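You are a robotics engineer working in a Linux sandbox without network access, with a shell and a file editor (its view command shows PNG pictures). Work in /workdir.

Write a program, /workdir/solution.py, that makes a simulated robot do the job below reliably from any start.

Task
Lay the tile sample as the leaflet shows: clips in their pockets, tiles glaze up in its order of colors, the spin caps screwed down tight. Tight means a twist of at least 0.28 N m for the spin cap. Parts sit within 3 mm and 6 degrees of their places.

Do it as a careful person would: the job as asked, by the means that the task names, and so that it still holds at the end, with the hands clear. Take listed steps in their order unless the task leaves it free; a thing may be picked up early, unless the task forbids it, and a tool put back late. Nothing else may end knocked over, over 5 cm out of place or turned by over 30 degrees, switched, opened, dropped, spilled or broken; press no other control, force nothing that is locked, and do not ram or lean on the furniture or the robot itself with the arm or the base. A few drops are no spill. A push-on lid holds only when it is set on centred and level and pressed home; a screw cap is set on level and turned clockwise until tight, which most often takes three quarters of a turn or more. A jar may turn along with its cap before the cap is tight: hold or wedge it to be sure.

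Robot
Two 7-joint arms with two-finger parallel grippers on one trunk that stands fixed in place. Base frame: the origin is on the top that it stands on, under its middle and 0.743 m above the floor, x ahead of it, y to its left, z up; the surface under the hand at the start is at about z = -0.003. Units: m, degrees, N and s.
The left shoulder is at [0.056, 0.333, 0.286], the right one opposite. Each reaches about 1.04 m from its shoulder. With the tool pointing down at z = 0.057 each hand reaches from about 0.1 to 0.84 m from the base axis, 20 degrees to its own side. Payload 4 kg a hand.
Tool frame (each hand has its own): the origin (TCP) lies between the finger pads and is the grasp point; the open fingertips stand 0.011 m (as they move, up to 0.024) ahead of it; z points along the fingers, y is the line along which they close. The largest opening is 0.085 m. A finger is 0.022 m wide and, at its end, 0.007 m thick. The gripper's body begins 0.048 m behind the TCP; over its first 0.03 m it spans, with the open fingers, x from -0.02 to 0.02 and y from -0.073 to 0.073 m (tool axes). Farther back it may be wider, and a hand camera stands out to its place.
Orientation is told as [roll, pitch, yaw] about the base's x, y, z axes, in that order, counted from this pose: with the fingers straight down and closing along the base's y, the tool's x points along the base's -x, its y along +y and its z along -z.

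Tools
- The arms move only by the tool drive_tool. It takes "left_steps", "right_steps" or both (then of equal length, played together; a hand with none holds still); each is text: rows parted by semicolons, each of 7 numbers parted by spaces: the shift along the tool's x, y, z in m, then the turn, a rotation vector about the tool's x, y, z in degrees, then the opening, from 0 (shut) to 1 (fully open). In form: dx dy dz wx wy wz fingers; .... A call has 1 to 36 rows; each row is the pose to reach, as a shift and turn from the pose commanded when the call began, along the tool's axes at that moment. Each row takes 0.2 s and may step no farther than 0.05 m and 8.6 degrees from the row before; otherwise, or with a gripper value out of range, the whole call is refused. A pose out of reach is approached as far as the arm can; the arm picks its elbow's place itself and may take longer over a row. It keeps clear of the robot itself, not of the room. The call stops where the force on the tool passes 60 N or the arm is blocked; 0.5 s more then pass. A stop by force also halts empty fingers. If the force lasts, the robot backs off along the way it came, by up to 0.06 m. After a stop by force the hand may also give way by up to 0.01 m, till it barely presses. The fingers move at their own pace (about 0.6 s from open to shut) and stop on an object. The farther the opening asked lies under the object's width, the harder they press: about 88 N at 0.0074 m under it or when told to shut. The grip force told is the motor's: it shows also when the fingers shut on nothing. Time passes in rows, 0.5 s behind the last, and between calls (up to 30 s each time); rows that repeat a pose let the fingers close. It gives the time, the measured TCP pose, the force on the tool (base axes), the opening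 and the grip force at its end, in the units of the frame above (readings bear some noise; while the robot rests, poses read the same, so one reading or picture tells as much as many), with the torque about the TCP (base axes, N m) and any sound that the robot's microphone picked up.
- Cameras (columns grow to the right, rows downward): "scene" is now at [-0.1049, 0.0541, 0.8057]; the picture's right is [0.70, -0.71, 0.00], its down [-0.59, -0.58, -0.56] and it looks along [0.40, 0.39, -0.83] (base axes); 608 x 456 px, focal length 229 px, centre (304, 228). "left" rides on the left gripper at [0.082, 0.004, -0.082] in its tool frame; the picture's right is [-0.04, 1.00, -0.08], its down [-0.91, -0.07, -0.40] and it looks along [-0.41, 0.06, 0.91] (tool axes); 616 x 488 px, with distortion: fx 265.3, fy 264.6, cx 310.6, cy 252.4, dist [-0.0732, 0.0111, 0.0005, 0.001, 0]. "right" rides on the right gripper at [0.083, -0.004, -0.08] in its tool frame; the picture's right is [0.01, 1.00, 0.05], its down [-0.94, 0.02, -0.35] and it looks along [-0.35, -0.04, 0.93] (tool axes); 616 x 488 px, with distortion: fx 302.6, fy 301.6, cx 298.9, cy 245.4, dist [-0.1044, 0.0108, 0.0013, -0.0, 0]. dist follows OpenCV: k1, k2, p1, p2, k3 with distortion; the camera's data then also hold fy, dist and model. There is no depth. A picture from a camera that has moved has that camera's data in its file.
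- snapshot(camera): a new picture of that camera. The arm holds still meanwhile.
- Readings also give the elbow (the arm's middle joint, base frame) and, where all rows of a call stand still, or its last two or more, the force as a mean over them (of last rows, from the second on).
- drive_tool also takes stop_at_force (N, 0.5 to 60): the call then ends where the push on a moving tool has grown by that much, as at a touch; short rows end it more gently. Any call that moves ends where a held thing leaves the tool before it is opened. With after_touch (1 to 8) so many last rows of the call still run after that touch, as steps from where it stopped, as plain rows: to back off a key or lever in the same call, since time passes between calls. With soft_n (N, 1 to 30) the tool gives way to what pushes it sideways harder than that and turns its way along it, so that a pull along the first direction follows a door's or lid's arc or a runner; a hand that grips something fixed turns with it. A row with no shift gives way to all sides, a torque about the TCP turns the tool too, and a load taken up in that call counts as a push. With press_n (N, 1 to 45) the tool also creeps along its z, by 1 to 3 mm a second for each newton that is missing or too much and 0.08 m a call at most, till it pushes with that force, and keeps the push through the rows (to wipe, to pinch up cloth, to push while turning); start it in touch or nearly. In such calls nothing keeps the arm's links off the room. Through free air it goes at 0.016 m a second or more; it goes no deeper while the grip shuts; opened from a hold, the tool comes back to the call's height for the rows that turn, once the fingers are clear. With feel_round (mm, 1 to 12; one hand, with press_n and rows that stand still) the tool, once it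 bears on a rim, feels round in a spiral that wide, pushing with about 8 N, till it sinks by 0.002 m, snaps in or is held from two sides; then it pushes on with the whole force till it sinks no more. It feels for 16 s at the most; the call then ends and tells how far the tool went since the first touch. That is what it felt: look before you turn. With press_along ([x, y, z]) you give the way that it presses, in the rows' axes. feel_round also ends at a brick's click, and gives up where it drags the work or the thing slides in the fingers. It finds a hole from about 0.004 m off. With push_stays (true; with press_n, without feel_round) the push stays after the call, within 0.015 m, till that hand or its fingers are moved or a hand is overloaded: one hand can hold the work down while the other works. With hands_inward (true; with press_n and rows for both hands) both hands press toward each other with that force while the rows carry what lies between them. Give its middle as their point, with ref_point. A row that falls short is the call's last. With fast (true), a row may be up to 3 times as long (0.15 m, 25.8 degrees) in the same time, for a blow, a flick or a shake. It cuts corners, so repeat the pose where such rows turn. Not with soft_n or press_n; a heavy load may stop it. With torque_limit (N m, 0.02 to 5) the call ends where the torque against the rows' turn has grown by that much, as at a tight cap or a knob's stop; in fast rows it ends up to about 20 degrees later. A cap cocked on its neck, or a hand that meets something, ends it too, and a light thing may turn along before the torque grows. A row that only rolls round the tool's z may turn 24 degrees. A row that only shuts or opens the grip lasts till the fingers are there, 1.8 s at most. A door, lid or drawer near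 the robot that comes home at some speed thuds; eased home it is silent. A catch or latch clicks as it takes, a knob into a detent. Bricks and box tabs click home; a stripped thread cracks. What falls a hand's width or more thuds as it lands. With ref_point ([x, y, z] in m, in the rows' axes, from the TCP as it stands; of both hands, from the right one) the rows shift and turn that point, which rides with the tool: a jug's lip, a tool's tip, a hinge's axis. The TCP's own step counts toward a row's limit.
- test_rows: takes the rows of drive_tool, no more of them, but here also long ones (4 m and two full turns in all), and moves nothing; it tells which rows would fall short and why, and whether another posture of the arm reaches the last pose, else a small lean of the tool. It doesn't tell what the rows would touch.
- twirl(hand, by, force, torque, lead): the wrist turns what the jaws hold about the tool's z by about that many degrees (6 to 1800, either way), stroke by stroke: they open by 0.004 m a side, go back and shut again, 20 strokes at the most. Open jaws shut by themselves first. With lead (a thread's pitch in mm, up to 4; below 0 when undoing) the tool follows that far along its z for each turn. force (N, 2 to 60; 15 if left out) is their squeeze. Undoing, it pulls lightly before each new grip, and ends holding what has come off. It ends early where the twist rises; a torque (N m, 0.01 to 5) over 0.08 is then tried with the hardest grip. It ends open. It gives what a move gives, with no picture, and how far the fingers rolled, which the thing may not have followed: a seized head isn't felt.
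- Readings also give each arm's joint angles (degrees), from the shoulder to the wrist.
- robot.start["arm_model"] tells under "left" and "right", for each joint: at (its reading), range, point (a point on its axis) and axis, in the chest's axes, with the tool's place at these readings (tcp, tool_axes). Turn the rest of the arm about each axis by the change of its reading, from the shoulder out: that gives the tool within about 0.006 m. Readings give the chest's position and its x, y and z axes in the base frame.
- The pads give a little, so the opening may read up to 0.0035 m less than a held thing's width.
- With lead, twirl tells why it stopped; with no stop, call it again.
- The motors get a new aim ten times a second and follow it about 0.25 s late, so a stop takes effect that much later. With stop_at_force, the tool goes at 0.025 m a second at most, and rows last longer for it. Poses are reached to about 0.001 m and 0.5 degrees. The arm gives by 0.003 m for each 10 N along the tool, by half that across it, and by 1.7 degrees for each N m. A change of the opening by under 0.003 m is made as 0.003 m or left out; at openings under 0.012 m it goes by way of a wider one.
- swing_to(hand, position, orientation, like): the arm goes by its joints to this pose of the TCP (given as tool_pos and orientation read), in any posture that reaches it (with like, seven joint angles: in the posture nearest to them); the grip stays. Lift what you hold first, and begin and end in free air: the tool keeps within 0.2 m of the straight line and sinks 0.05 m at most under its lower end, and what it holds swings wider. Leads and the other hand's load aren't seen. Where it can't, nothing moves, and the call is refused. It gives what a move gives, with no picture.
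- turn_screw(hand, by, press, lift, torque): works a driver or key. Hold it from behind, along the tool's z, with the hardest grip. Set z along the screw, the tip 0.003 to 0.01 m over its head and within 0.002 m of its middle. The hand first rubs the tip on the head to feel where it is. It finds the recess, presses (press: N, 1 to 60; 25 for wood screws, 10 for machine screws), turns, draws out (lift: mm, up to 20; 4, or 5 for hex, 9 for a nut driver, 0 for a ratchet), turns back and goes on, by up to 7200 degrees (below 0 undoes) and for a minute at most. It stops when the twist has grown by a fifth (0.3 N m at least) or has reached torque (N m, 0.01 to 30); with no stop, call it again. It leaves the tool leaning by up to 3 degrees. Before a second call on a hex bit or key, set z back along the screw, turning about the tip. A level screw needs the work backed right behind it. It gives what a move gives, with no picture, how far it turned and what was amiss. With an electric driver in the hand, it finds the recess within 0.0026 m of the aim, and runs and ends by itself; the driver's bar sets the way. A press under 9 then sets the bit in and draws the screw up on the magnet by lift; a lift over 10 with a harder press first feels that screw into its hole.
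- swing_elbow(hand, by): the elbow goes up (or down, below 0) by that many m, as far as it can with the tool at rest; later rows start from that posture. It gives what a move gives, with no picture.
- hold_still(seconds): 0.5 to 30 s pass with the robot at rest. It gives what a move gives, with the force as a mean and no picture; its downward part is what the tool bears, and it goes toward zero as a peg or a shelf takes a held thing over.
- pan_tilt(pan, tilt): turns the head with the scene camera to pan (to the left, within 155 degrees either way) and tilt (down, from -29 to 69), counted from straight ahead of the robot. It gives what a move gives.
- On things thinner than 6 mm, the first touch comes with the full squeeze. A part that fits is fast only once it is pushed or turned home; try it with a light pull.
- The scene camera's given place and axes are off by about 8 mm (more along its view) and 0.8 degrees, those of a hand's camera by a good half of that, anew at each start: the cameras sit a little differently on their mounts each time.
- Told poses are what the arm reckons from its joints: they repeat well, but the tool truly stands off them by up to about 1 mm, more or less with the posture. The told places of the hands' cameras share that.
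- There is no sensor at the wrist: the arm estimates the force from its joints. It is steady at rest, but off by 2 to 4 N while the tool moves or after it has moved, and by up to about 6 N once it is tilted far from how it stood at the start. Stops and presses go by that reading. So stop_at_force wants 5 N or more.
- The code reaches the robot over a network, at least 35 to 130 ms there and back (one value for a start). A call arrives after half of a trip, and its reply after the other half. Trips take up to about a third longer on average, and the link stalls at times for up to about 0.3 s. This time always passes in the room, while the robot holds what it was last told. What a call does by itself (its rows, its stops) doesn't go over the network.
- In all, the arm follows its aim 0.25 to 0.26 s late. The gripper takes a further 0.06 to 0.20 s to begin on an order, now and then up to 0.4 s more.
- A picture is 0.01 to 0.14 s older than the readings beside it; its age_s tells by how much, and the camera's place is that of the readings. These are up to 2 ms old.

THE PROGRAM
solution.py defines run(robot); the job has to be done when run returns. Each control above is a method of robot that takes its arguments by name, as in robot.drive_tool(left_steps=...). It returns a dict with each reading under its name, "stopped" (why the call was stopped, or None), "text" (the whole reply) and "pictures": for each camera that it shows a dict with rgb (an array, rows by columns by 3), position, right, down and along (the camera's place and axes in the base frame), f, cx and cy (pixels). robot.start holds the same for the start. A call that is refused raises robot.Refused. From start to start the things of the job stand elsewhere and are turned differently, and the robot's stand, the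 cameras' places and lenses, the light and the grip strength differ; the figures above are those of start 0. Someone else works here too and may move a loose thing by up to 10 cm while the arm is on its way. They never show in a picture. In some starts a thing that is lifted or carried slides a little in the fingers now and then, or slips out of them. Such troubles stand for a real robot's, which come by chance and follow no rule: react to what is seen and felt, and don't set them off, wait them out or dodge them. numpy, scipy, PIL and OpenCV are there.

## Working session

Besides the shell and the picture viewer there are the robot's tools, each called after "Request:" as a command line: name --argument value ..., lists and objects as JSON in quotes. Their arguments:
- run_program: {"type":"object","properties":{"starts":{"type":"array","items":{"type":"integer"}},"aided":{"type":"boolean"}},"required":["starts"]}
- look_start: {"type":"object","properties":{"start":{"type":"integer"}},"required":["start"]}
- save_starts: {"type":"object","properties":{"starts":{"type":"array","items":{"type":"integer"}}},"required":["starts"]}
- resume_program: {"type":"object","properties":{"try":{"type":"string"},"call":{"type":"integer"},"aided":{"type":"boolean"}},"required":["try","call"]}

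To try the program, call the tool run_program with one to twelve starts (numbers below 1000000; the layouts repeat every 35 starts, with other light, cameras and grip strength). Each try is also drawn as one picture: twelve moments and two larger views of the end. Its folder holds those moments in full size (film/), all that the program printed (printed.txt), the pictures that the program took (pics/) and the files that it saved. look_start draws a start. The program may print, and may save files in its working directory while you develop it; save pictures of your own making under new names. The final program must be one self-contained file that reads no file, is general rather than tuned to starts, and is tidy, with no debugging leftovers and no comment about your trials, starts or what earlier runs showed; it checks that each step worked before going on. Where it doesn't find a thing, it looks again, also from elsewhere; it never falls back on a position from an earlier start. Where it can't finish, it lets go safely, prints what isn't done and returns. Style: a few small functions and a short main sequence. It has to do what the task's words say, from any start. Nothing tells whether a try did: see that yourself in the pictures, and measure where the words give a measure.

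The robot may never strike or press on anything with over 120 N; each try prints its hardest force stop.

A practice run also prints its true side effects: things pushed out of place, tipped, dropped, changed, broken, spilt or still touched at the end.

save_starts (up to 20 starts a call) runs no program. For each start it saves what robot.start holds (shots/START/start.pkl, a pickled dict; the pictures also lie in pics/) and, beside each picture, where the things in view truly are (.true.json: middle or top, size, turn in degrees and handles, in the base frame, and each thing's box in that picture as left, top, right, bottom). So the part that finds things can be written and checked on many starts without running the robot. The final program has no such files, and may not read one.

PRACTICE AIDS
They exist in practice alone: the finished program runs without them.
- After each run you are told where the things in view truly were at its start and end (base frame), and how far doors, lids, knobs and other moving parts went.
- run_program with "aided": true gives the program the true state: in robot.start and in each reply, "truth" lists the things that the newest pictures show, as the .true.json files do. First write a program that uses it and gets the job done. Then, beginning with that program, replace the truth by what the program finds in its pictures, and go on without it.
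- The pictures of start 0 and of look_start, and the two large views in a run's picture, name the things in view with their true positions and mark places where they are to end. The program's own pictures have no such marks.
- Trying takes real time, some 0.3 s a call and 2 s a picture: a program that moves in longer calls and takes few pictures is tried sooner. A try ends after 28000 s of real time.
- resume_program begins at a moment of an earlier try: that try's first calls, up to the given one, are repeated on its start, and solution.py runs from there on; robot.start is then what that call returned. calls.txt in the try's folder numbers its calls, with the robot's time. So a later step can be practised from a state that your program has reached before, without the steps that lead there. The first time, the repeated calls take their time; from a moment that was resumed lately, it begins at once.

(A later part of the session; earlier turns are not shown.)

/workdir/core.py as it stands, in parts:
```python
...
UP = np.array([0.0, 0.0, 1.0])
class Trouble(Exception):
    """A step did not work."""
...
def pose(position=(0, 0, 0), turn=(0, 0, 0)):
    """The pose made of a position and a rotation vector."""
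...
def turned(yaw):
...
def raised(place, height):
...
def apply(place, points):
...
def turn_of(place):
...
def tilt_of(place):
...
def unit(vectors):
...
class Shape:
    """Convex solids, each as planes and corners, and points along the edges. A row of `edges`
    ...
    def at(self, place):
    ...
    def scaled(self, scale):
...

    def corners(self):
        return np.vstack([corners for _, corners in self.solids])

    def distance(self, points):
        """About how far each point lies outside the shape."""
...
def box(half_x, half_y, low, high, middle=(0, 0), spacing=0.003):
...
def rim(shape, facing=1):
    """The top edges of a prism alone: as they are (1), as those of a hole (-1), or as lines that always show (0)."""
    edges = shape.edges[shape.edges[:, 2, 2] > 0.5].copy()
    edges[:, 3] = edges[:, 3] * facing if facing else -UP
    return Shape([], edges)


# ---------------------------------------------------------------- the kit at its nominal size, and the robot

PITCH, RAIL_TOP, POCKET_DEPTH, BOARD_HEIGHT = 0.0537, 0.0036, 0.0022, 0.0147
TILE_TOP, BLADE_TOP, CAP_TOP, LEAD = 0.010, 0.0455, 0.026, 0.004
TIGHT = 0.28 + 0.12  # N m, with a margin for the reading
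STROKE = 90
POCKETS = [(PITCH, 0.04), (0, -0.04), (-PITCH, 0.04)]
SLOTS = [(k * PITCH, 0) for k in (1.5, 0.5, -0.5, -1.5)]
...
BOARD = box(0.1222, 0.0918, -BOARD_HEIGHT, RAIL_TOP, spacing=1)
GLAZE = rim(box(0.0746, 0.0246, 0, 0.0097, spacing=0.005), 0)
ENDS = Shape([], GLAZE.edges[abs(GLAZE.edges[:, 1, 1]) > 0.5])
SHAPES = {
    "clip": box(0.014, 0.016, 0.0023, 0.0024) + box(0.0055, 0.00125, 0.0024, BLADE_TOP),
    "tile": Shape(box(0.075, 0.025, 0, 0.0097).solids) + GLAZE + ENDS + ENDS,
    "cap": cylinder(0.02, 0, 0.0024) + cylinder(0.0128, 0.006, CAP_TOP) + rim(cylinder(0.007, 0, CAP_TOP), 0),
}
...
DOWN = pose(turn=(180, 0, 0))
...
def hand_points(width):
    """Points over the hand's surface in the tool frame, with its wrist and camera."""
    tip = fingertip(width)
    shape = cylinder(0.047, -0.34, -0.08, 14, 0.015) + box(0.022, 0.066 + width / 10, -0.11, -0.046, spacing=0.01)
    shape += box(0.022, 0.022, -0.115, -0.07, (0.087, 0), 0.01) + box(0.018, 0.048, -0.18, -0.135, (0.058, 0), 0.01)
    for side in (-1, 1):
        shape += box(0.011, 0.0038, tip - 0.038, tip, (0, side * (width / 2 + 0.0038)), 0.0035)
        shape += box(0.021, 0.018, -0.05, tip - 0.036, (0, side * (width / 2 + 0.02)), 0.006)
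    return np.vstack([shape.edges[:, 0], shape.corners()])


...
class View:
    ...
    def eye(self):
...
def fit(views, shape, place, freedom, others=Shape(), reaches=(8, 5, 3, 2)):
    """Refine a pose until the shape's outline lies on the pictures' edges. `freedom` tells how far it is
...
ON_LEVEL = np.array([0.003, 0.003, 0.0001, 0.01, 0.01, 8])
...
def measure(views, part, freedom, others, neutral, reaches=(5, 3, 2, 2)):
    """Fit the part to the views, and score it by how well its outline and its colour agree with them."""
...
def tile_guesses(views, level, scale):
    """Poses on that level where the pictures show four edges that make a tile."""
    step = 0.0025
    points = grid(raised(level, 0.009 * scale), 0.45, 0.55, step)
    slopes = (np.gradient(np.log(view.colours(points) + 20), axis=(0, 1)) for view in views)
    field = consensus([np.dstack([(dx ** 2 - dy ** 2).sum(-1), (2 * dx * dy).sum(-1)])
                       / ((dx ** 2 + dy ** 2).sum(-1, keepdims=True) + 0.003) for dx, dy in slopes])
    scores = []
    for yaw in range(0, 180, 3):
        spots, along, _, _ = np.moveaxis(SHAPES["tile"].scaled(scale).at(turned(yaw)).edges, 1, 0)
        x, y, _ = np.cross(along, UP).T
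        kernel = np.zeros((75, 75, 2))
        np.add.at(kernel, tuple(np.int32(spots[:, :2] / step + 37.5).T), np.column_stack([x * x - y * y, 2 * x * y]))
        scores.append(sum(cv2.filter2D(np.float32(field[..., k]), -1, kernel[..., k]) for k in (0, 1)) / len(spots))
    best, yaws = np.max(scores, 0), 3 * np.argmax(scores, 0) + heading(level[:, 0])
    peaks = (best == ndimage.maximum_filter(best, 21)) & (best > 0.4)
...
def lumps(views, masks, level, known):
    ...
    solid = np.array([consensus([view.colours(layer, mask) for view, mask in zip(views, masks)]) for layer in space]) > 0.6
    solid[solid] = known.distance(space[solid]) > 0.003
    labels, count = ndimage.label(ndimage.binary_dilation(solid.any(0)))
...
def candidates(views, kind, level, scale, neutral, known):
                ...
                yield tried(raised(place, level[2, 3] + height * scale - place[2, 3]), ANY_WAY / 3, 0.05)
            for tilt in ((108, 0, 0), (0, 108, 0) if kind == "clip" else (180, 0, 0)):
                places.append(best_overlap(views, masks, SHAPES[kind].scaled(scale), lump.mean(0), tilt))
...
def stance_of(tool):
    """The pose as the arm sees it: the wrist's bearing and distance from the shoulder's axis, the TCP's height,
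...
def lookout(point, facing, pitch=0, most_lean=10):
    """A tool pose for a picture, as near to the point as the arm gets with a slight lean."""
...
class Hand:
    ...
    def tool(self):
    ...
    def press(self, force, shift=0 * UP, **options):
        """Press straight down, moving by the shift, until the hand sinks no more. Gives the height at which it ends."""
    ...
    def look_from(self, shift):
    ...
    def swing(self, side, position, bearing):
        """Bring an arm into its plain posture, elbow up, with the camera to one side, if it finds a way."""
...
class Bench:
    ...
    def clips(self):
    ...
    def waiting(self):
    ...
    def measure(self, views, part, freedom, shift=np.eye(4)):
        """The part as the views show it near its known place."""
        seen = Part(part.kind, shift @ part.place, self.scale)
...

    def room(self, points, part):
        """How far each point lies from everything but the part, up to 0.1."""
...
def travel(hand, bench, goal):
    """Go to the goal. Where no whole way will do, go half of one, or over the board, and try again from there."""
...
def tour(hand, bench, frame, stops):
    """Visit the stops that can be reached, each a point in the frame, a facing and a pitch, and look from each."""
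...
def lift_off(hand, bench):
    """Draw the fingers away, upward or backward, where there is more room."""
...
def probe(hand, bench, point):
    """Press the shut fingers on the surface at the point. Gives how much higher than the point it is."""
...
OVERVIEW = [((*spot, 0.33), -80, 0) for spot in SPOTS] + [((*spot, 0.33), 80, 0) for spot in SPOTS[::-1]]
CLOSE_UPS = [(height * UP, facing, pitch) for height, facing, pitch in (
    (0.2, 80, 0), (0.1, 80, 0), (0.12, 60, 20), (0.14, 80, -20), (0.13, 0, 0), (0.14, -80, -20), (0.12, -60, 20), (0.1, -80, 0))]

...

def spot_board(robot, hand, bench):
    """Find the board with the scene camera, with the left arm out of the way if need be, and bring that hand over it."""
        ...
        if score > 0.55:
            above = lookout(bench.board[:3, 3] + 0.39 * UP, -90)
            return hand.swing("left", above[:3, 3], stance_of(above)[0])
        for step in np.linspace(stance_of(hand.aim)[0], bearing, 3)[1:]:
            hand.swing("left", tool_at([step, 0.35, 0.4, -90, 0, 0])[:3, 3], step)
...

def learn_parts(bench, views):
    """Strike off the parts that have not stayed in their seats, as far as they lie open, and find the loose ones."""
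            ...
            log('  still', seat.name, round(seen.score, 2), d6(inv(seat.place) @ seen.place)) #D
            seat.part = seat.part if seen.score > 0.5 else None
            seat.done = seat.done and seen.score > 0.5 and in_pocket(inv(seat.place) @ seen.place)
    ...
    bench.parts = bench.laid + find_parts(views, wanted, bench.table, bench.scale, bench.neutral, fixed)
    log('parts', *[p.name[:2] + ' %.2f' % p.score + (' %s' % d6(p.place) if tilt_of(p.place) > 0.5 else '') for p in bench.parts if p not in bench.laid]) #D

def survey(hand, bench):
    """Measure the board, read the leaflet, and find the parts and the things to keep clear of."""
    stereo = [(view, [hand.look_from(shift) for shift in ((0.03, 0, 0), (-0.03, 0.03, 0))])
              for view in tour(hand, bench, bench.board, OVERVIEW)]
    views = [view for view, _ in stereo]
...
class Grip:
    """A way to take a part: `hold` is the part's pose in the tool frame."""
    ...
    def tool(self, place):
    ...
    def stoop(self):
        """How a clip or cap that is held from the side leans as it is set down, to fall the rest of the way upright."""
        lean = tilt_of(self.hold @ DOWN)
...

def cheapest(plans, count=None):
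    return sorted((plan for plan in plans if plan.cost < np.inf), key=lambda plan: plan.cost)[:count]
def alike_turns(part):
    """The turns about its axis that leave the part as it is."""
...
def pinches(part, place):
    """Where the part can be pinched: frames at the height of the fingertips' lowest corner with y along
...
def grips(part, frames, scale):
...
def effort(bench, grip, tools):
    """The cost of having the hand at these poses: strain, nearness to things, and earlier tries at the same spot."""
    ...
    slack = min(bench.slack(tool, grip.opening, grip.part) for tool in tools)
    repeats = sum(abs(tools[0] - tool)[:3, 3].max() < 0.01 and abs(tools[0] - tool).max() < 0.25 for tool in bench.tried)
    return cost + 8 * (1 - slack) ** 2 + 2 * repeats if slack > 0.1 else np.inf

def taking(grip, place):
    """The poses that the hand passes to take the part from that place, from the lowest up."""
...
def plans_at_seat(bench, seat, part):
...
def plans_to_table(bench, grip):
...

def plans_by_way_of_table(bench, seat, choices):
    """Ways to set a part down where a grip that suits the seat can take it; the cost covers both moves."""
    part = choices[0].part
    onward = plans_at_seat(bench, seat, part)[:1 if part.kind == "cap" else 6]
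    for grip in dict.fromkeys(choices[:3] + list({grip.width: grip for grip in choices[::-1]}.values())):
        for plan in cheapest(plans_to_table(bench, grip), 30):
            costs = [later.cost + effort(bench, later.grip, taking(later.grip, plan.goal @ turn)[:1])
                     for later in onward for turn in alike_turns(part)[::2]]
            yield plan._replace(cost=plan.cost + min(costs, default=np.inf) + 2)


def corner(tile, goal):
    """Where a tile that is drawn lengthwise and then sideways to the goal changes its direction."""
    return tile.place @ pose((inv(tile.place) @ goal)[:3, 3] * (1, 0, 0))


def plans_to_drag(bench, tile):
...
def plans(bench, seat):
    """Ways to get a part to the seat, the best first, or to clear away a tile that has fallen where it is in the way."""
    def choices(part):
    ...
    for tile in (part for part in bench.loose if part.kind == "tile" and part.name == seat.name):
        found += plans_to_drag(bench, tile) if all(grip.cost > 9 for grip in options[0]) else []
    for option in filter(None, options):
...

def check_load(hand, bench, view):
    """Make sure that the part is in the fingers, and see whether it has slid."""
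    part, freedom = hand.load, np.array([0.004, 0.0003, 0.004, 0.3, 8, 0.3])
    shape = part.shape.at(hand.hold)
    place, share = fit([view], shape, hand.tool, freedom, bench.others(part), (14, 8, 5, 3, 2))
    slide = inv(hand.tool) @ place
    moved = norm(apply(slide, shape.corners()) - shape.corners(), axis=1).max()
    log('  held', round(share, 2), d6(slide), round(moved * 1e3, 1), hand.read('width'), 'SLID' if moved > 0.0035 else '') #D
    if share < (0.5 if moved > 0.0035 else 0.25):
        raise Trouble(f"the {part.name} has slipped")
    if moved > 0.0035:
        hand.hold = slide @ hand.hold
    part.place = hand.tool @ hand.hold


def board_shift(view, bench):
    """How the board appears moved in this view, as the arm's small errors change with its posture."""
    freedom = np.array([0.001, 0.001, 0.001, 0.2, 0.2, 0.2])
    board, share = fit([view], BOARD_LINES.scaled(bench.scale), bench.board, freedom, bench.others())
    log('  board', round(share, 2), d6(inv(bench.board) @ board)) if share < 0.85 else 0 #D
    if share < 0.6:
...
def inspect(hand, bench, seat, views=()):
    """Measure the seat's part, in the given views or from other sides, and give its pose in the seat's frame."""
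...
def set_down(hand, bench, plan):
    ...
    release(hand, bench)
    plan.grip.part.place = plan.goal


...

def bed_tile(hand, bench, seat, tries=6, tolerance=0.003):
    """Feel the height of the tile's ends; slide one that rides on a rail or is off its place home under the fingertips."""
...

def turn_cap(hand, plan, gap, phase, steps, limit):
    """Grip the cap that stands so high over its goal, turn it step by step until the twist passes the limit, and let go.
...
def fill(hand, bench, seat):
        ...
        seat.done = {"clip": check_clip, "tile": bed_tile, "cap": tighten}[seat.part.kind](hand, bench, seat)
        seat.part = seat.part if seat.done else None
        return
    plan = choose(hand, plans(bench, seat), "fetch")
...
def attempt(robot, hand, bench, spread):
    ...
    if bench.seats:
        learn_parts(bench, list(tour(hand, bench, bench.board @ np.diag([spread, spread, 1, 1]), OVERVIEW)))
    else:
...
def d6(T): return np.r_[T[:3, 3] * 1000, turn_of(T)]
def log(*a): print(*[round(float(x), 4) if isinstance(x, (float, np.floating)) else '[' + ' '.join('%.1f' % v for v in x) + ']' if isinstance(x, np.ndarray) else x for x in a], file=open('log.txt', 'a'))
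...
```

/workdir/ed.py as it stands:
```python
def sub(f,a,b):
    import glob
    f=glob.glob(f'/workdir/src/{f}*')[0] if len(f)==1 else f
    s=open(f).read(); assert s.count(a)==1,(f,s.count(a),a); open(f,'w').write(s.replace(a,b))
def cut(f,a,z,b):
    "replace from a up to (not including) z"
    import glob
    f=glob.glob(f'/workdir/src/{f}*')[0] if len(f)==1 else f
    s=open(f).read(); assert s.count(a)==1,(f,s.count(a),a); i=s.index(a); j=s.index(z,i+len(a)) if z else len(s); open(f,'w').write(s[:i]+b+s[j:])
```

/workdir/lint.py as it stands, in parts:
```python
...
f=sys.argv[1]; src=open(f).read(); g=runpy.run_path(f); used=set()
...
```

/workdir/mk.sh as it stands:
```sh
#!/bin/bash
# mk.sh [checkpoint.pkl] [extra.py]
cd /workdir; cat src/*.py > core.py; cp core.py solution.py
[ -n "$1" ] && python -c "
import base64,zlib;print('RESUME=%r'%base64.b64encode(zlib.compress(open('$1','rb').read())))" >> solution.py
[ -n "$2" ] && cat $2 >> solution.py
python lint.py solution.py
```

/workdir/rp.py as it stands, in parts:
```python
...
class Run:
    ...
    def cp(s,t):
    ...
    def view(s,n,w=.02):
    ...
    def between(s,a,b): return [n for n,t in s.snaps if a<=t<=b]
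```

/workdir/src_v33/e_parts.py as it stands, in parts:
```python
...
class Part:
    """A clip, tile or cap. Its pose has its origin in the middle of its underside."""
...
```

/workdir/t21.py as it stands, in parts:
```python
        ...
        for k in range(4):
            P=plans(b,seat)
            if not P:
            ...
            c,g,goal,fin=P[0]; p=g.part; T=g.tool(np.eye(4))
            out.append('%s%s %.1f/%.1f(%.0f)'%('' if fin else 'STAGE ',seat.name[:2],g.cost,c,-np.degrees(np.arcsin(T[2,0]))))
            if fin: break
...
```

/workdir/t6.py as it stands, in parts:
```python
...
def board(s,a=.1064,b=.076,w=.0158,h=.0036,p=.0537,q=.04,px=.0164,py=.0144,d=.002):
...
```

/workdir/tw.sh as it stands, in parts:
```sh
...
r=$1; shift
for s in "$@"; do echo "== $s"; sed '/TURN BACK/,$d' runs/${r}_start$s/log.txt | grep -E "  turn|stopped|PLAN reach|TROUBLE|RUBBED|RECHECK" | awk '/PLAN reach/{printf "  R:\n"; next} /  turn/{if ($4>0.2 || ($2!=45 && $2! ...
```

View /workdir/o.png

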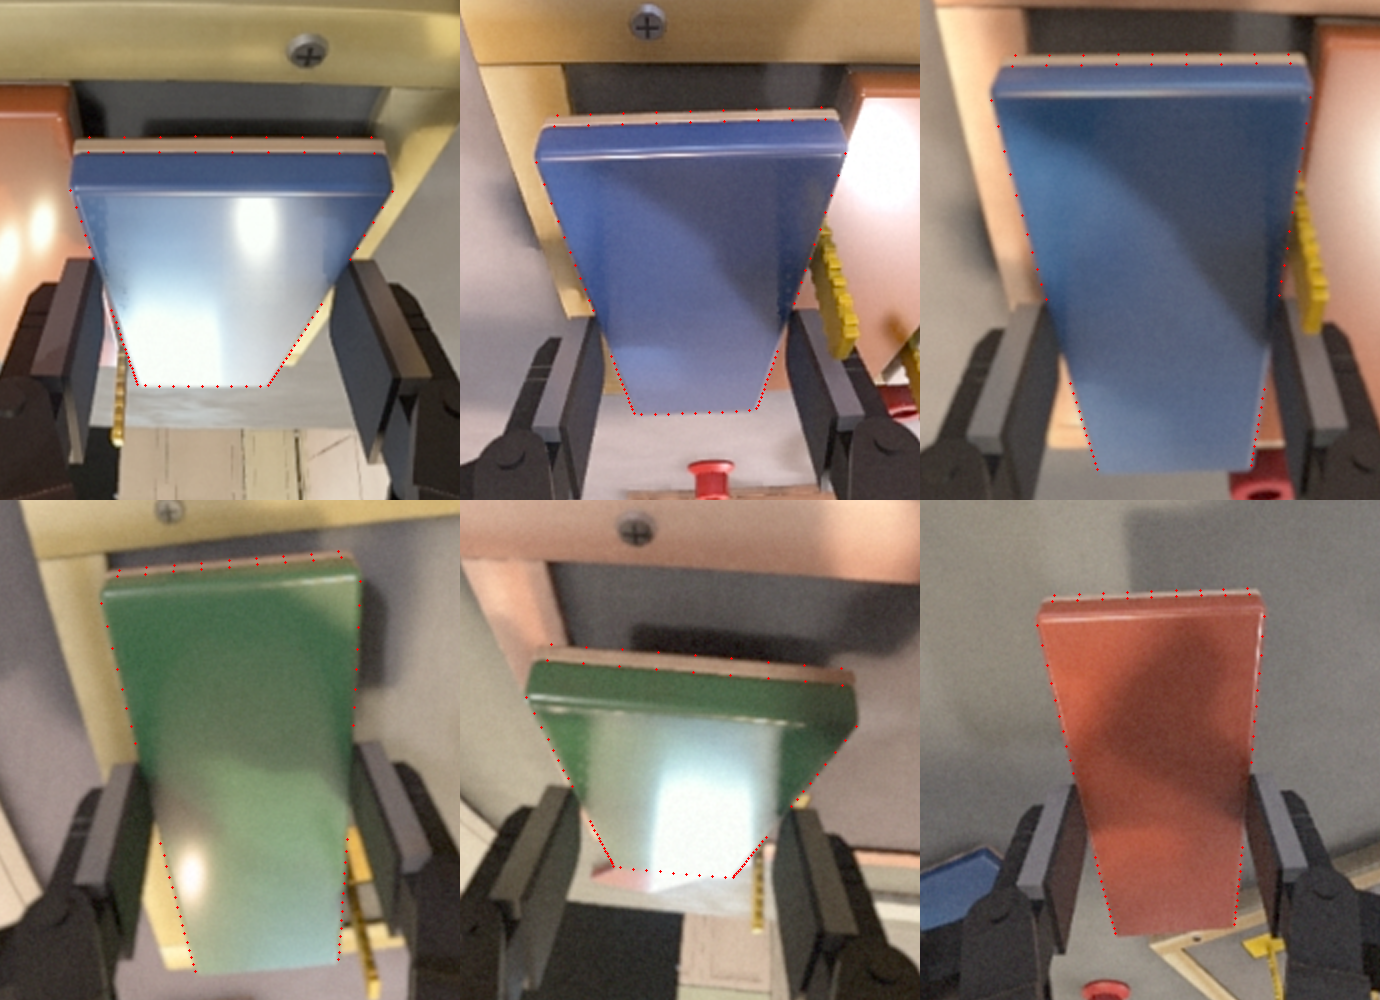

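```bash
cd /workdir && cp -r src src_v34 && ./mk.sh && (python t8.py 0 3 6 9 12 15 18 21 > t8_old.txt; cat t8_old.txt) && python - <<'E'
from ed import *
cut('b','GLAZE = rim(','SHAPES = {','''TILE = box(0.0746, 0.0246, 0, 0.0097, spacing=0.005)
BISCUIT = [running(rim(box(0.075, 0.0246, 0, z, spacing=0.005), 0), 1) for z in (0.0018, 0.0047)]
ENDS = running(rim(TILE), 1) + BISCUIT[1]
''')
sub('b','Shape(box(0.075, 0.025, 0, 0.0097).solids) + GLAZE + ENDS + ENDS','Shape(TILE.solids) + running(rim(TILE, 0), 0) + ENDS + ENDS + BISCUIT[0]')
sub('a','''    return Shape([], edges)

''','''    return Shape([], edges)


def running(shape, axis):
    """The edges that run along that axis."""
    return Shape([], shape.edges[abs(shape.edges[:, 1, axis]) > 0.5])

''')
sub('e','''    scores = []
    for yaw in range(0, 180, 3):
        spots, along, _, _ = np.moveaxis(SHAPES["tile"].scaled(scale).at(turned(yaw)).edges, 1, 0)''','''    scores, ends = [], running(rim(TILE), 1)
    for yaw in range(0, 180, 3):
        spots, along, _, _ = np.moveaxis((rim(TILE) + ends + ends).scaled(scale).at(turned(yaw)).edges, 1, 0)''')
E
./mk.sh; python t8.py 0 3 6 9 12 15 18 21
```

```text
0 10 leaf [448. 212. 287.] gwob [ 0.51  0.06  0.51  0.   -0.8 ] [ 0.89  0.08  0.57  0.   -1.  ] [ 1.02  0.09  0.    0.   -0.97] 35s
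3 10 leaf [445. 214. 284.] gwob [ 0.43  0.1   0.53  0.   -0.81] [ 0.65  0.1   0.39  0.   -1.  ] [ 1.07  0.07  0.    0.   -0.94] 38s
0 10 leaf [448. 212. 287.] gwob [ 0.51  0.06  0.51  0.   -0.8 ] [ 0.87  0.06  0.58  0.   -0.88] [ 1.02  0.09  0.    0.   -0.97] 33s
3 10 leaf [445. 214. 284.] gwob [ 0.43  0.1   0.53  0.   -0.81] [ 0.72  0.15  0.39  0.   -0.9 ] [ 1.07  0.07  0.    0.   -0.94] 36sTraceback (most recent call last):
  File "/workdir/t8.py", line 3, in <module>
    V,C,B,s,P,T=load(k); L=raised(B,-BOARD_HEIGHT*s); t0=time.time()
                ~~~~^^^
  File "/workdir/ds.py", line 10, in load
    D=pickle.load(open(f'data/{k}.pkl','rb')); B,s,M,P=pickle.load(open(f'data/{k}.cal','rb'))
                  ~~~~^^^^^^^^^^^^^^^^^^^^^^
FileNotFoundError: [Errno 2] No such file or directory: 'data/6.pkl'
Traceback (most recent call last):
  File "/workdir/t8.py", line 3, in <module>
    V,C,B,s,P,T=load(k); L=raised(B,-BOARD_HEIGHT*s); t0=time.time()
                ~~~~^^^
  File "/workdir/ds.py", line 10, in load
    D=pickle.load(open(f'data/{k}.pkl','rb')); B,s,M,P=pickle.load(open(f'data/{k}.cal','rb'))
                  ~~~~^^^^^^^^^^^^^^^^^^^^^^
FileNotFoundError: [Errno 2] No such file or directory: 'data/6.pkl'
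```

```bash
cd /workdir && cat > t43.py <<'E'
from rp import *
G=rim(box(0.0746, 0.0246, 0, 0.0097, spacing=0.005), 0); OLD=Shape(box(0.075, 0.025, 0, 0.0097).solids)+G+running(G,1)+running(G,1); NEW=SHAPES['tile']
A=collections.defaultdict(list)
for d in sorted(glob.glob('runs/03[123]*')):
    if not glob.glob(d+'/cp_*') or not os.path.exists(d+'/looks.txt'): continue
    r=Run(d[5:]); ts=[float(f.split('cp_')[1][:-4]) for f in r.cps]
    for t,t2 in zip(ts,ts[1:]):
        h,b=r.cp(t+.001)
        if not b.waiting or 'tile' not in b.waiting[0].name: continue
        seat=b.waiting[0]; ns=r.between(t+.3,t2)
        if seat.part: ev=[('insp',n) for n in ns[:1]]; p=seat.part; fr=np.array((0.002, 0.002, 0.0005, 0.5, 0.5, 3))
        else:
            ev=list(zip(('app1','app2'),ns)); p=[p for p in b.parts if p.name==seat.name]; fr=ON_LEVEL
            if not p: continue
            p=p[0]
        for k,n in ev:
            v=r.view(n); o=[]
            for M in (OLD,NEW):
                S.SHAPES['tile']=M; s=b.measure([v],p,fr); o+=[s.score,(inv(p.place)@s.place)[0,3]*1e3*np.sign(apply(inv(p.place),v.eye)[0])]
            A[k,seat.name].append(o)
            if abs(o[1]-o[3])>1.2 or o[2]<.72: print(d[5:],n,k,seat.name,np.array(o))
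for k in sorted(A): a=np.array(A[k]); print(k,len(a),np.median(a,0),a.std(0),a.min(0))
E
python t43.py
```

```text
031_start0 486 app1 white tile [ 1.    0.5   1.   -0.77]
031_start0 491 app2 white tile [ 1.    0.8   0.98 -0.47]
031_start0 543 app1 orange tile [ 1.    0.21  0.91 -2.12]
031_start0 627 insp blue tile [ 0.97 -0.77  0.97  1.11]
031_start19 503 app2 white tile [ 1.   -0.79  0.99 -2.13]
031_start19 554 app2 orange tile [ 0.97 -0.42  1.    1.98]
031_start19 666 app1 blue tile [ 0.97 -3.08  0.97 -4.35]
031_start19 674 app2 blue tile [ 0.94 -3.26  0.9  -4.63]
031_start3 480 app1 white tile [ 1.    0.63  0.92 -0.99]
031_start3 485 app2 white tile [ 1.    0.71  0.91 -1.02]
031_start3 760 app1 blue tile [ 0.95 -0.97  0.98  0.43]
031_start3 839 app2 blue tile [ 0.89 -0.53  1.    0.77]
031_start3 995 app1 blue tile [0.54 2.17 0.54 2.02]
031_start3 1004 app2 blue tile [ 0.54 -0.    0.61  0.03]
031_start3 1019 app1 blue tile [ 0.24 -0.    0.24 -0.  ]
031_start3 1025 app2 blue tile [  0.56 -12.31   0.55 -12.41]
031_start30 673 insp blue tile [ 0.73  0.35  0.71 -0.54]
031_start32 478 insp green tile [ 0.95 -0.66  1.    0.78]
031_start32 510 app2 white tile [ 0.95  0.33  0.94 -0.88]
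031_start32 617 app1 orange tile [ 1.   -0.28  1.   -1.51]
031_start32 623 app2 orange tile [ 1.    0.13  0.97 -1.17]
031_start32 865 app1 blue tile [0.65 0.09 0.63 0.42]
031_start32 871 app2 blue tile [0.63 3.13 0.61 3.65]
031_start32 1028 app1 blue tile [0.59 7.17 0.55 7.09]
031_start32 1035 app2 blue tile [ 0.69 -1.3   0.7  -0.97]
031_start33 622 app1 orange tile [ 0.97  0.25  0.97 -1.24]
031_start37 732 app1 white tile [ 1.    0.03  0.82 -4.64]
031_start6 384 app1 green tile [ 0.92 -0.41  0.83 -1.68]
031_start6 514 app1 green tile [ 0.91  0.06  0.81 -1.29]
031_start6 519 app2 green tile [ 0.91  0.38  0.77 -1.29]
031_start6 620 app1 orange tile [ 0.94  0.65  0.93 -0.64]
031_start6 625 app2 orange tile [ 0.95  0.45  0.96 -0.96]
031_start9 514 app1 white tile [ 1.   -0.14  0.91 -1.96]
031_start9 567 app1 orange tile [ 1.    0.51  0.91 -1.42]
031_start9 571 app2 orange tile [ 1.    0.46  0.91 -1.52]
032_start0 531 app1 white tile [ 1.    0.62  1.   -0.65]
032_start0 540 app2 white tile [ 0.97  0.45  0.97 -0.82]
032_start0 590 app1 orange tile [ 1.    0.54  0.91 -1.85]
032_start0 674 insp blue tile [0.96 0.11 0.99 1.38]
032_start10 647 app1 orange tile [ 0.99 -0.11  0.96 -1.89]
032_start10 652 app2 orange tile [ 0.97 -0.14  0.87 -2.08]
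032_start16 571 app1 white tile [ 1.    0.42  1.   -0.87]
032_start16 581 app2 white tile [ 0.97  0.48  0.93 -0.85]
032_start30 523 app2 white tile [ 1.    0.01  0.95 -1.26]
032_start30 569 app1 orange tile [ 1.    0.52  0.96 -0.81]
032_start4 395 app2 green tile [ 0.89 -1.06  0.94  0.65]
032_start6 398 app2 green tile [ 0.96  0.08  0.78 -1.45]
032_start6 652 app1 orange tile [ 1.    0.88  1.   -0.51]
032_start6 659 app2 orange tile [ 0.91  0.55  0.97 -0.87]
032_start7 386 app1 green tile [ 0.97 -0.32  0.78 -1.95]
032_start7 390 app2 green tile [ 0.87 -0.22  0.85 -1.56]
032_start9 500 app1 orange tile [ 1.    0.09  0.92 -1.69]
032_start9 505 app2 orange tile [ 1.    0.45  0.89 -1.51]
033_start18 492 app1 orange tile [ 0.95  0.37  0.86 -1.26]
033_start18 498 app2 orange tile [ 0.99  0.61  0.88 -1.03]
033_start20 487 app2 orange tile [ 0.86 -0.4   0.96  0.99]
033_start20 538 app1 blue tile [ 1.    0.31  0.98 -1.19]
033_start20 545 app2 blue tile [ 0.97  0.38  0.95 -1.24]
033_start22 639 app2 blue tile [ 0.78 -0.94  0.84  0.36]
('app1', 'blue tile') 36 [ 0.97 -0.13  0.97  0.04] [0.16 1.41 0.16 1.52] [ 0.24 -3.08  0.24 -4.35]
('app1', 'green tile') 29 [ 0.94 -0.06  0.93 -0.4 ] [0.05 0.52 0.07 0.66] [ 0.82 -1.38  0.78 -1.95]
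('app1', 'orange tile') 27 [ 0.99  0.21  0.96 -0.81] [0.05 0.46 0.04 0.84] [ 0.76 -0.32  0.86 -2.12]
('app1', 'white tile') 31 [ 1.    0.4   1.   -0.56] [0.01 0.52 0.06 1.06] [ 0.97 -0.93  0.82 -4.64]
('app2', 'blue tile') 36 [ 0.95 -0.18  0.95 -0.04] [0.12 2.22 0.11 2.3 ] [  0.54 -12.31   0.55 -12.41]
('app2', 'green tile') 29 [ 0.92 -0.2   0.94 -0.45] [0.05 0.53 0.07 0.68] [ 0.79 -1.27  0.77 -2.01]
('app2', 'orange tile') 27 [ 0.97  0.22  0.95 -0.49] [0.04 0.33 0.04 0.79] [ 0.86 -0.42  0.87 -2.08]
('app2', 'white tile') 31 [ 1.    0.33  0.99 -0.42] [0.01 0.55 0.04 0.74] [ 0.95 -0.93  0.87 -2.13]
('insp', 'blue tile') 28 [0.97 0.38 0.97 0.37] [0.07 1.78 0.07 1.89] [ 0.73 -5.38  0.71 -6.09]
('insp', 'green tile') 26 [0.99 0.54 1.   0.95] [0.03 0.73 0.03 0.65] [ 0.86 -0.66  0.88 -0.82]
('insp', 'orange tile') 26 [ 0.98  0.03  0.98 -0.37] [0.04 0.8  0.03 0.72] [ 0.82 -2.74  0.84 -2.73]
('insp', 'white tile') 26 [ 1.    0.2   1.   -0.14] [0.   0.34 0.   0.31] [ 0.99 -0.45  0.99 -0.62]
```

```bash
cd /workdir && cp src_v34/b_models.py src_v34/e_parts.py src/ && python - <<'E'
from ed import *
cut('b','GLAZE = rim(','SHAPES = {','''TILE = box(0.0746, 0.0246, 0, 0.0097, spacing=0.005)
SIDES, ENDS = (running(rim(TILE, 0), axis) for axis in (0, 1))
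SEAM, SOLE = (running(rim(box(0.075, 0.0246, 0, z, spacing=0.005), 0), 1) for z in (0.0047, 0.0018))
HELD_TILE = sum([running(rim(TILE), 1), SEAM] * 2, Shape(TILE.solids) + SIDES + SOLE)  # the camera sees its end face
''')
sub('b','+ GLAZE + ENDS + ENDS','+ SIDES + ENDS + ENDS + ENDS')
cut('i','def check_load','def board_shift','''def check_load(hand, bench, view):
    """Make sure that the part is in the fingers, and see whether it has slid."""
    def slide_from(guess, reaches=(5, 3, 2)):
        place, share = fit([view], shape, hand.tool @ guess, np.array([0.004, 0.0003, 0.004, 0.3, 8, 0.3]), others, reaches)
        slide = inv(hand.tool) @ place
        return share, norm(apply(slide, shape.corners()) - shape.corners(), axis=1).max(), slide

    part, others = hand.load, bench.others(hand.load)
    shape = (HELD_TILE.scaled(bench.scale) if part.kind == "tile" else part.shape).at(hand.hold)
    fits = [slide_from(pose(sag * UP, (0, angle, 0))) for sag in (0, 0.002, 0.004) for angle in (0, -3, 3, -6, 6)]
    share, moved, slide = max(fits + [slide_from(np.eye(4), (14, 8, 5, 3, 2))], key=lambda found: found[0] - 12 * min(found[1], 0.012))
    log('  held', round(share, 2), d6(slide), round(moved * 1e3, 1), hand.read('width'), 'SLID' if moved > 0.0035 else '') #D
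    if share < (0.5 if moved > 0.0035 else 0.25):
        raise Trouble(f"the {part.name} has slipped")
    if moved > 0.0035:
        hand.hold = slide @ hand.hold
    part.place = hand.tool @ hand.hold


''')
E
./mk.sh; cat > t44.py <<'E'
from rp import *
A=collections.defaultdict(list); L=[]
S.log=lambda *a:L.append(a)
class H:
    def read(s,k): return 0
for d in sorted(glob.glob('runs/03[1234]*')):
    if not glob.glob(d+'/cp_*') or not os.path.exists(d+'/looks.txt'): continue
    r=Run(d[5:]); h,b=r.cp(0); s=b.scale
    held=[l.replace('[',' ').replace(']',' ').split() for l in open(d+'/log.txt') if l.startswith('  held')]; k=0
    for (n,t),l in zip(r.snaps,r.looks):
        if k<len(held) and abs(l[1]-float(held[k][9]))<1e-6:
            old=held[k]; k+=1; v=r.view(n); h2,b2=r.cp(t); kind=b2.waiting[0].name.split()[-1]
            g=H(); g.tool,g.hold,g.load=v.tool,v.hold,Part(kind,np.eye(4),s); b2.parts=[]; res=''
            try: check_load(g,b2,v)
            except Trouble: res='SLIPPED'
            _,q,sl,mv,_,_=L[-1]; e=d6(inv(v.hold)@pose(sl[:3]/1e3,sl[3:])@v.hold); A[kind].append([q,mv,e[0],float(old[1]),float(old[8])])
            if mv>3.5 or float(old[8])>3.5 or res or q<.6: print(d[5:],n,kind,'p',round(np.degrees(np.arcsin(-v.hold[0,2]))),'old',old[1],old[8],'new',q,mv,e[[0,2,4]].round(1),l[1],res)
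for k in A: a=np.array(A[k]); print(k,len(a),np.median(a,0),np.percentile(abs(a),90,0))
E
python t44.py
```

```text
031_start0 295 clip p 20 old 0.87 3.9 new 0.87 3.4 [ 0.   0.7 -0. ] 0.0139 
031_start0 300 clip p 23 old 0.92 2.2 new 1.0 3.9 [ 0.  -0.1 -0. ] 0.0139 
031_start16 325 clip p 35 old 0.92 3.8 new 0.92 3.6 [-0.9 -0.2 -3.5] 0.0028 
031_start3 249 clip p 30 old 0.9 3.7 new 0.88 1.2 [-0.5  0.2 -0.7] 0.0032 
031_start3 851 tile p 30 old 0.88 10.8 new 0.97 5.9 [ 2.1 -2.  -2.5] 0.0524 
031_start30 490 tile p -5 old 0.93 5.6 new 1.0 5.5 [ 1.1 -1.7 -2.9] 0.0476 
031_start32 465 tile p 5 old 0.96 6.1 new 0.92 6.4 [ 1.5 -2.5 -3. ] 0.0464 
031_start32 637 tile p 5 old 0.97 4.6 new 0.86 4.8 [ 1.1 -1.9 -2.2] 0.0464 
031_start32 718 tile p 5 old 0.93 5.0 new 0.96 6.0 [-0.1 -1.7 -3.5] 0.0464 
031_start33 417 clip p 15 old 0.87 4.5 new 0.86 1.6 [-0.1 -0.3  0.1] 0.0132 
031_start33 698 tile p 25 old 0.89 6.2 new 1.0 5.1 [ 0.6 -1.4 -2.8] 0.0508 
031_start9 357 clip p 25 old 0.94 4.4 new 0.94 3.8 [2.1 0.4 2. ] 0.0032 
032_start0 351 clip p 20 old 0.77 4.0 new 0.86 1.9 [-0.1 -0.2  0. ] 0.0139 
032_start10 659 tile p 10 old 0.97 6.1 new 0.96 6.5 [ 0.6 -1.6 -4. ] 0.0473 
032_start16 304 clip p 10 old 1.0 8.8 new 1.0 8.6 [-1.2 -8.1  1.6] 0.0028 
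032_start16 400 clip p 35 old 0.92 3.7 new 0.94 3.5 [-1.  -0.1 -3.3] 0.0028 
032_start30 288 clip p 30 old 0.92 3.7 new 0.94 3.7 [ 0.7 -0.   4. ] 0.0028 
032_start30 642 tile p 15 old 0.96 5.6 new 0.99 4.8 [ 1.6 -1.2 -2.7] 0.0476 
032_start6 409 tile p -5 old 0.98 3.6 new 0.9 3.4 [-1.1 -1.7  1.1] 0.0473 
032_start9 333 clip p 25 old 0.92 4.3 new 0.92 4.0 [1.1 0.6 3.4] 0.0032 
033_start17 307 clip p 30 old 0.92 3.8 new 0.92 3.5 [ 0.9 -0.2  3.3] 0.0028 
033_start17 359 clip p 40 old 0.91 4.7 new 0.94 1.9 [ 1.1 -0.2  1. ] 0.0028 
033_start22 236 clip p 0 old 0.62 11.5 new 0.62 11.5 [10.7  3.3 -9.5] 0.0011 
033_start22 242 clip p -9 old 0.17 7.2 new 0.17 3.2 [ 1.1 -2.7 -1.3] 0.0011 SLIPPED
033_start22 651 tile p 35 old 0.55 7.2 new 0.9 7.4 [-2.2 -1.9  3.8] 0.0502 
033_start22 970 cap p 0 old 0.73 3.7 new 0.77 1.6 [ 0.2 -1.  -0.5] 0.0277 
034_start17 366 clip p 30 old 0.92 3.7 new 0.92 3.5 [-0.7 -0.5 -3.3] 0.0028 
034_start17 425 clip p 35 old 0.9 4.6 new 0.92 1.5 [0.5 0.7 1.1] 0.0028 
034_start17 689 tile p 5 old 0.95 6.6 new 0.98 7.1 [ 0.5 -2.4 -3.5] 0.05 
034_start17 1161 tile p 15 old 0.91 4.8 new 0.92 4.3 [ 0.9 -1.2 -2.3] 0.05 
034_start23 468 tile p 0 old 0.67 6.3 new 0.76 5.3 [ 0.5 -2.6 -2. ] 0.0512 
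034_start26 859 tile p 35 old 0.67 9.1 new 0.83 5.8 [ 0.5 -1.5 -3.5] 0.0468 
034_start26 1013 tile p 0 old 0.55 4.4 new 0.73 2.6 [-0.5 -0.7 -1.4] 0.0468 
034_start26 1236 clip p 0 old 0.48 0.8 new 0.48 0.8 [-0.8 -0.1  0.3] 0.0029 
034_start26 1241 clip p 0 old 0.68 0.8 new 0.56 0.8 [-0.6 -0.6  0.1] 0.0029 
034_start26 1961 clip p 0 old 0.99 1.2 new 0.0 0.3 [ 0.2  0.2 -0.1] 0.0468 SLIPPED
034_start27 321 clip p 65 old 0.74 4.3 new 0.95 6.7 [ 6.4  1.4 -6.5] 0.0029 
034_start28 568 clip p -5 old 0.97 0.9 new 0.0 0.0 [-0. -0.  0.] 0.0481 SLIPPED
034_start28 640 clip p 5 old 0.96 1.0 new 0.05 0.7 [-0.4 -0.4 -0.2] 0.0481 SLIPPED
034_start34 319 clip p 65 old 0.33 0.6 new 0.33 0.4 [-0.  0. -0.] 0.0284 
034_start34 521 clip p 60 old 0.34 7.5 new 0.35 5.4 [-0.  -1.8  0. ] 0.0284 SLIPPED
034_start34 523 clip p 60 old 0.31 2.8 new 0.35 5.3 [-0.  -1.8  0. ] 0.0284 SLIPPED
034_start34 609 clip p 65 old 0.31 0.9 new 0.32 3.8 [ 0.   3.2 -0. ] 0.0284 SLIPPED
clip 252 [ 0.92  1.2  -0.01  0.91  1.1 ] [1.   2.89 1.06 0.97 3.19]
tile 277 [ 0.97  1.   -0.02  0.97  1.2 ] [1.   1.8  1.14 1.   2.34]
cap 168 [0.95 0.7  0.03 0.94 0.9 ] [1.   1.4  0.51 1.   1.5 ]
```

```bash
cd /workdir && python - <<'E'
from ed import *
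cut('i','    fits = [slide_from(','    if moved > 0.0035:\n        hand.hold','''    fits = [slide_from(pose(sag * UP, (0, angle, 0))) for sag in (0, 0.002, 0.004) for angle in (0, -3, 3, -6, 6)]
    log('  held? %.2f' % max(f[0] for f in fits), hand.read('width')) if max(f[0] for f in fits) < 0.5 else 0 #D
    fits = [found for found in fits + [slide_from(np.eye(4), (14, 8, 5, 3, 2))] if found[0] > (0.5 if found[1] > 0.0035 else 0.25)]
    if not fits:
        raise Trouble(f"the {part.name} has slipped")
    share, moved, slide = max(fits, key=lambda found: found[0] - 12 * min(found[1], 0.012))
    log('  held', round(share, 2), d6(slide), round(moved * 1e3, 1), hand.read('width'), 'SLID' if moved > 0.0035 else '') #D
''')
E
./mk.sh; grep -h -B1 "TROUBLE the .* has slipped" runs/0[23]*/log.txt | grep held | cut -c1-90
```

```text
  held 0.44 [-0.9 -0.2 0.7 0.2 0.2 0.2] 1.5 0.0521 
  held 0.08 [-0.2 -0.0 -0.2 0.0 -0.1 -0.0] 0.3 0.0029 
  held 0.09 [-0.6 0.1 2.1 -0.0 -2.8 0.1] 5.7 0.0524 SLID
  held 0.45 [-1.7 -0.4 -3.6 0.1 -3.1 -0.2] 10.8 0.0423 SLID
  held 0.17 [-2.3 -0.0 -1.4 0.0 -6.2 0.0] 7.2 0.0011 SLID
  held 0.34 [4.4 0.0 -3.6 -0.0 -4.7 -0.0] 7.5 0.0284 SLID
```

```bash
cd /workdir && python - <<'E'
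from ed import *
# 1 posture
sub('g','''    (0.2, 80, 0), (0.1, 80, 0), (0.12, 60, 20), (0.14, 80, -20), (0.13, 0, 0), (0.14, -80, -20), (0.12, -60, 20), (0.1, -80, 0))]''',
'''    (0.2, -80, 0), (0.1, -80, 0), (0.12, -60, 20), (0.14, -80, -20), (0.13, 0, 0), (0.14, 80, -20), (0.12, 60, 20), (0.1, 80, 0))]''')
sub('g','''            above = lookout(bench.board[:3, 3] + 0.39 * UP, -90)
            return hand.swing("left", above[:3, 3], stance_of(above)[0])
''','''            return unwind(hand, bench)
''')
sub('g','def spot_board(','''def unwind(hand, bench):
    """Bring the raised hand high over the board, with the arm in its plain posture."""
    above = lookout(bench.board[:3, 3] + 0.39 * UP, -90)
    hand.swing("left", above[:3, 3], stance_of(above)[0])


def overview(hand, bench, spread=1):
    """Look at the work place from above, from stops spread that wide."""
    yield from tour(hand, bench, bench.board @ np.diag([spread, spread, 1, 1]), OVERVIEW)
    travel(hand, bench, lookout(bench.board[:3, 3] + 0.39 * UP, 0))
    unwind(hand, bench)


def spot_board(''')
sub('g','''    stereo = [(view, [hand.look_from(shift) for shift in ((0.03, 0, 0), (-0.03, 0.03, 0))])
              for view in tour(hand, bench, bench.board, OVERVIEW)]''','''    stereo = [(view, [hand.look_from(shift) for shift in ((0.03, 0, 0), (-0.03, 0.03, 0))]) for view in overview(hand, bench)]''')
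sub('i','list(tour(hand, bench, bench.board @ np.diag([spread, spread, 1, 1]), OVERVIEW))','list(overview(hand, bench, spread))')
# 2 foot grips
cut('h','''        """How a clip or cap that is held from the side leans''','def cheapest','''        """How a clip or cap that is held from the side is set down: leaning so that it falls upright, or else lying."""
        lean = tilt_of(self.hold @ DOWN)
        angle = 0 if lean < 47 or self.part.kind == "tile" else lean - 28 if lean < 100 else LYING
        tilted = pose(turn=angle * unit(np.cross(UP, self.hold[2, :3])))
        return raised(tilted, -apply(tilted, self.part.skin)[:, 2].min())

    @property
    def rest(self):
        return self.stoop if tilt_of(self.stoop) > 90 else np.eye(4)


''')
cut('h','def plans_by_way_of_table','def corner','''def plans_by_way_of_table(bench, seat, choices):
    """Ways to set a part down where the next grip can take it to the seat, or stand it up; the cost covers both moves."""
    part = choices[0].part
    seating = [Grip(part, plan.grip.hold @ turn, plan.grip.width, plan.cost) for turn in alike_turns(part)[::2]
               for plan in plans_at_seat(bench, seat, part)[:1 if part.kind == "cap" else 6]]
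    for grip in dict.fromkeys(choices[:3] + list({grip.width: grip for grip in choices[::-1]}.values())):
        onward, count, toll = seating, 30, 2
        if tilt_of(grip.rest) > 45:
            onward, count, toll = [later for later in grips(part, pinches(part, grip.rest), bench.scale)
                                   if tilt_of(later.tool(grip.rest) @ DOWN) < 46 and tilt_of(later.rest) < 45], 70, 4
        for plan in cheapest(plans_to_table(bench, grip), count):
            costs = [later.cost + effort(bench, later, taking(later, plan.goal @ grip.rest)[:1]) for later in onward]
            yield plan._replace(cost=plan.cost + min(costs, default=np.inf) + toll)


''')
sub('b','STROKE = 90\n','STROKE, LYING = 90, 108  # the turn of a cap with one grip, and the tilt of a fallen clip or cap\n')
sub('e','((108, 0, 0), (0, 108, 0) if kind','((LYING, 0, 0), (0, LYING, 0) if kind')
sub('i','plan.grip.part.place = plan.goal\n','plan.grip.part.place = plan.goal @ plan.grip.rest\n')
# 3
sub('e','solid[solid] = known.distance(space[solid]) > 0.003','solid[solid] = np.minimum(known.distance(space[solid]), known.distance(space[solid] - 0.007 * UP)) > 0.003')
# 4
cut('g','''        """The part as the views show it near its known place."""''','    def room(','''        """The part as the views show it near its known place. A tile is also tried farther along its length."""
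        freedom, others = freedom * (1, 1, 1, 1, 1, part.kind != "cap"), self.others(part)
        offsets = np.linspace(-0.018, 0.018, 7) if part.kind == "tile" else np.zeros(1)
        guesses = [Part(part.kind, shift @ part.place @ pose((offset, 0, 0)), self.scale) for offset in offsets]
        scores = [measure(views, guess, freedom, others, self.neutral, (9, 5, 3, 2)).score for guess in guesses]
        return guesses[np.argmax(scores - 0.1 * (abs(offsets) > 0.001) - abs(offsets))]

''')
# 5, 6
sub('g','seat.part = seat.part if seen.score > 0.5 else None','seat.part = seat.part if seat.done or seen.score > 0.5 else None')
sub('g','''    log('parts', ''','''    for seat, part in itertools.product(bench.waiting[:1], bench.loose):
        if part.kind == "tile" and part.name == seat.name and nearly_home(part, seat):
            seat.part = part
    log('parts', ''')
sub('g','def learn_parts(','''def nearly_home(tile, seat):
    """Whether the tile lies so near its seat that it can be slid there."""
    return (abs(apply(inv(seat.place) @ tile.place, tile.skin) - tile.skin) < (0.03, 0.02, 0.0105)).all()


def learn_parts(''')
cut('i','def bed_tile(','def turn_cap','''def bed_tile(hand, bench, seat, tries=10, tolerance=0.003):
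    """Feel the height of the tile's ends; slide one that rides on a rail or is off its place home under the fingertips."""
    def touch_spot(end):
        spots = np.array([(end, -0.009, TILE_TOP), (end, 0.009, TILE_TOP)]) * bench.scale
        spot = spots[bench.clips.distance(apply(tile.place, spots) + 0.02 * UP).argmax()]
        return apply(tile.place, spot), apply(seat.place, spot) - apply(tile.place, spot)

    def lies_right(spot, home):
        right = probe(hand, bench, spot) < 0.0013 and norm(home) < tolerance
        if not right:
            step = unit(home) * min(norm(home), 0.006)
            hand.press(10, step + 0.001 * unit(home))
            tile.place = pose(step) @ tile.place
            log('  RUBBED', home * 1e3, hand.read('force')) #D
        lift_off(hand, bench)
        return right

    tile = seat.part
    for _ in range(tries):
        offset = inspect(hand, bench, seat)
        tile.place = seat.place @ pose(offset[:3, 3] * (1, 1, 0), turn_of(offset) * UP)
        if all(lies_right(*end) for end in sorted(map(touch_spot, (-0.057, 0.057)), key=lambda end: -norm(end[1]))):
            return True
    return False


''')
# 7
sub('b','''        shape += box(0.021, 0.018, -0.05, tip - 0.036''','''        shape += box(0.007, 0.002, tip - 0.038, tip - 0.009, (0, side * (width / 2 + 0.01)), 0.005)
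        shape += box(0.021, 0.018, -0.05, tip - 0.036''')
sub('h','[:3, 3].max() < 0.01 and abs(tools[0] - tool).max() < 0.25','[:3, 3].max() < 0.08 and abs(tools[0] - tool).max() < 0.25')
sub('h','cost + 8 * (1 - slack) ** 2 + 2 * repeats if','cost + (6 + 1 / slack) * (1 - slack) ** 2 + 2 * repeats if')
sub('h','all(grip.cost > 9 for grip in options[0])','all(grip.cost > 6 for grip in options[0])')
sub('i','''        seat.part = seat.part if seat.done else None
''','''        seat.part, bench.tried = (seat.part, []) if seat.done else (None, bench.tried)
''')
sub('t21.py','P=plans(b,seat)','P=list(itertools.islice(plans(b,seat),1))')
sub('t21.py',"'' if fin else 'STAGE '","'' if fin else 'STAGE ' if g.width else 'DRAG '")
E
./mk.sh; (python t21.py 032 > o1.txt & python t21.py 033 031_start3 031_start19 > o2.txt; wait); cat o1.txt o2.txt
```

```text
Still running in the background as job /tmp/bash_jobs.1000/69cc42ad2d1a (pid 9458).
```

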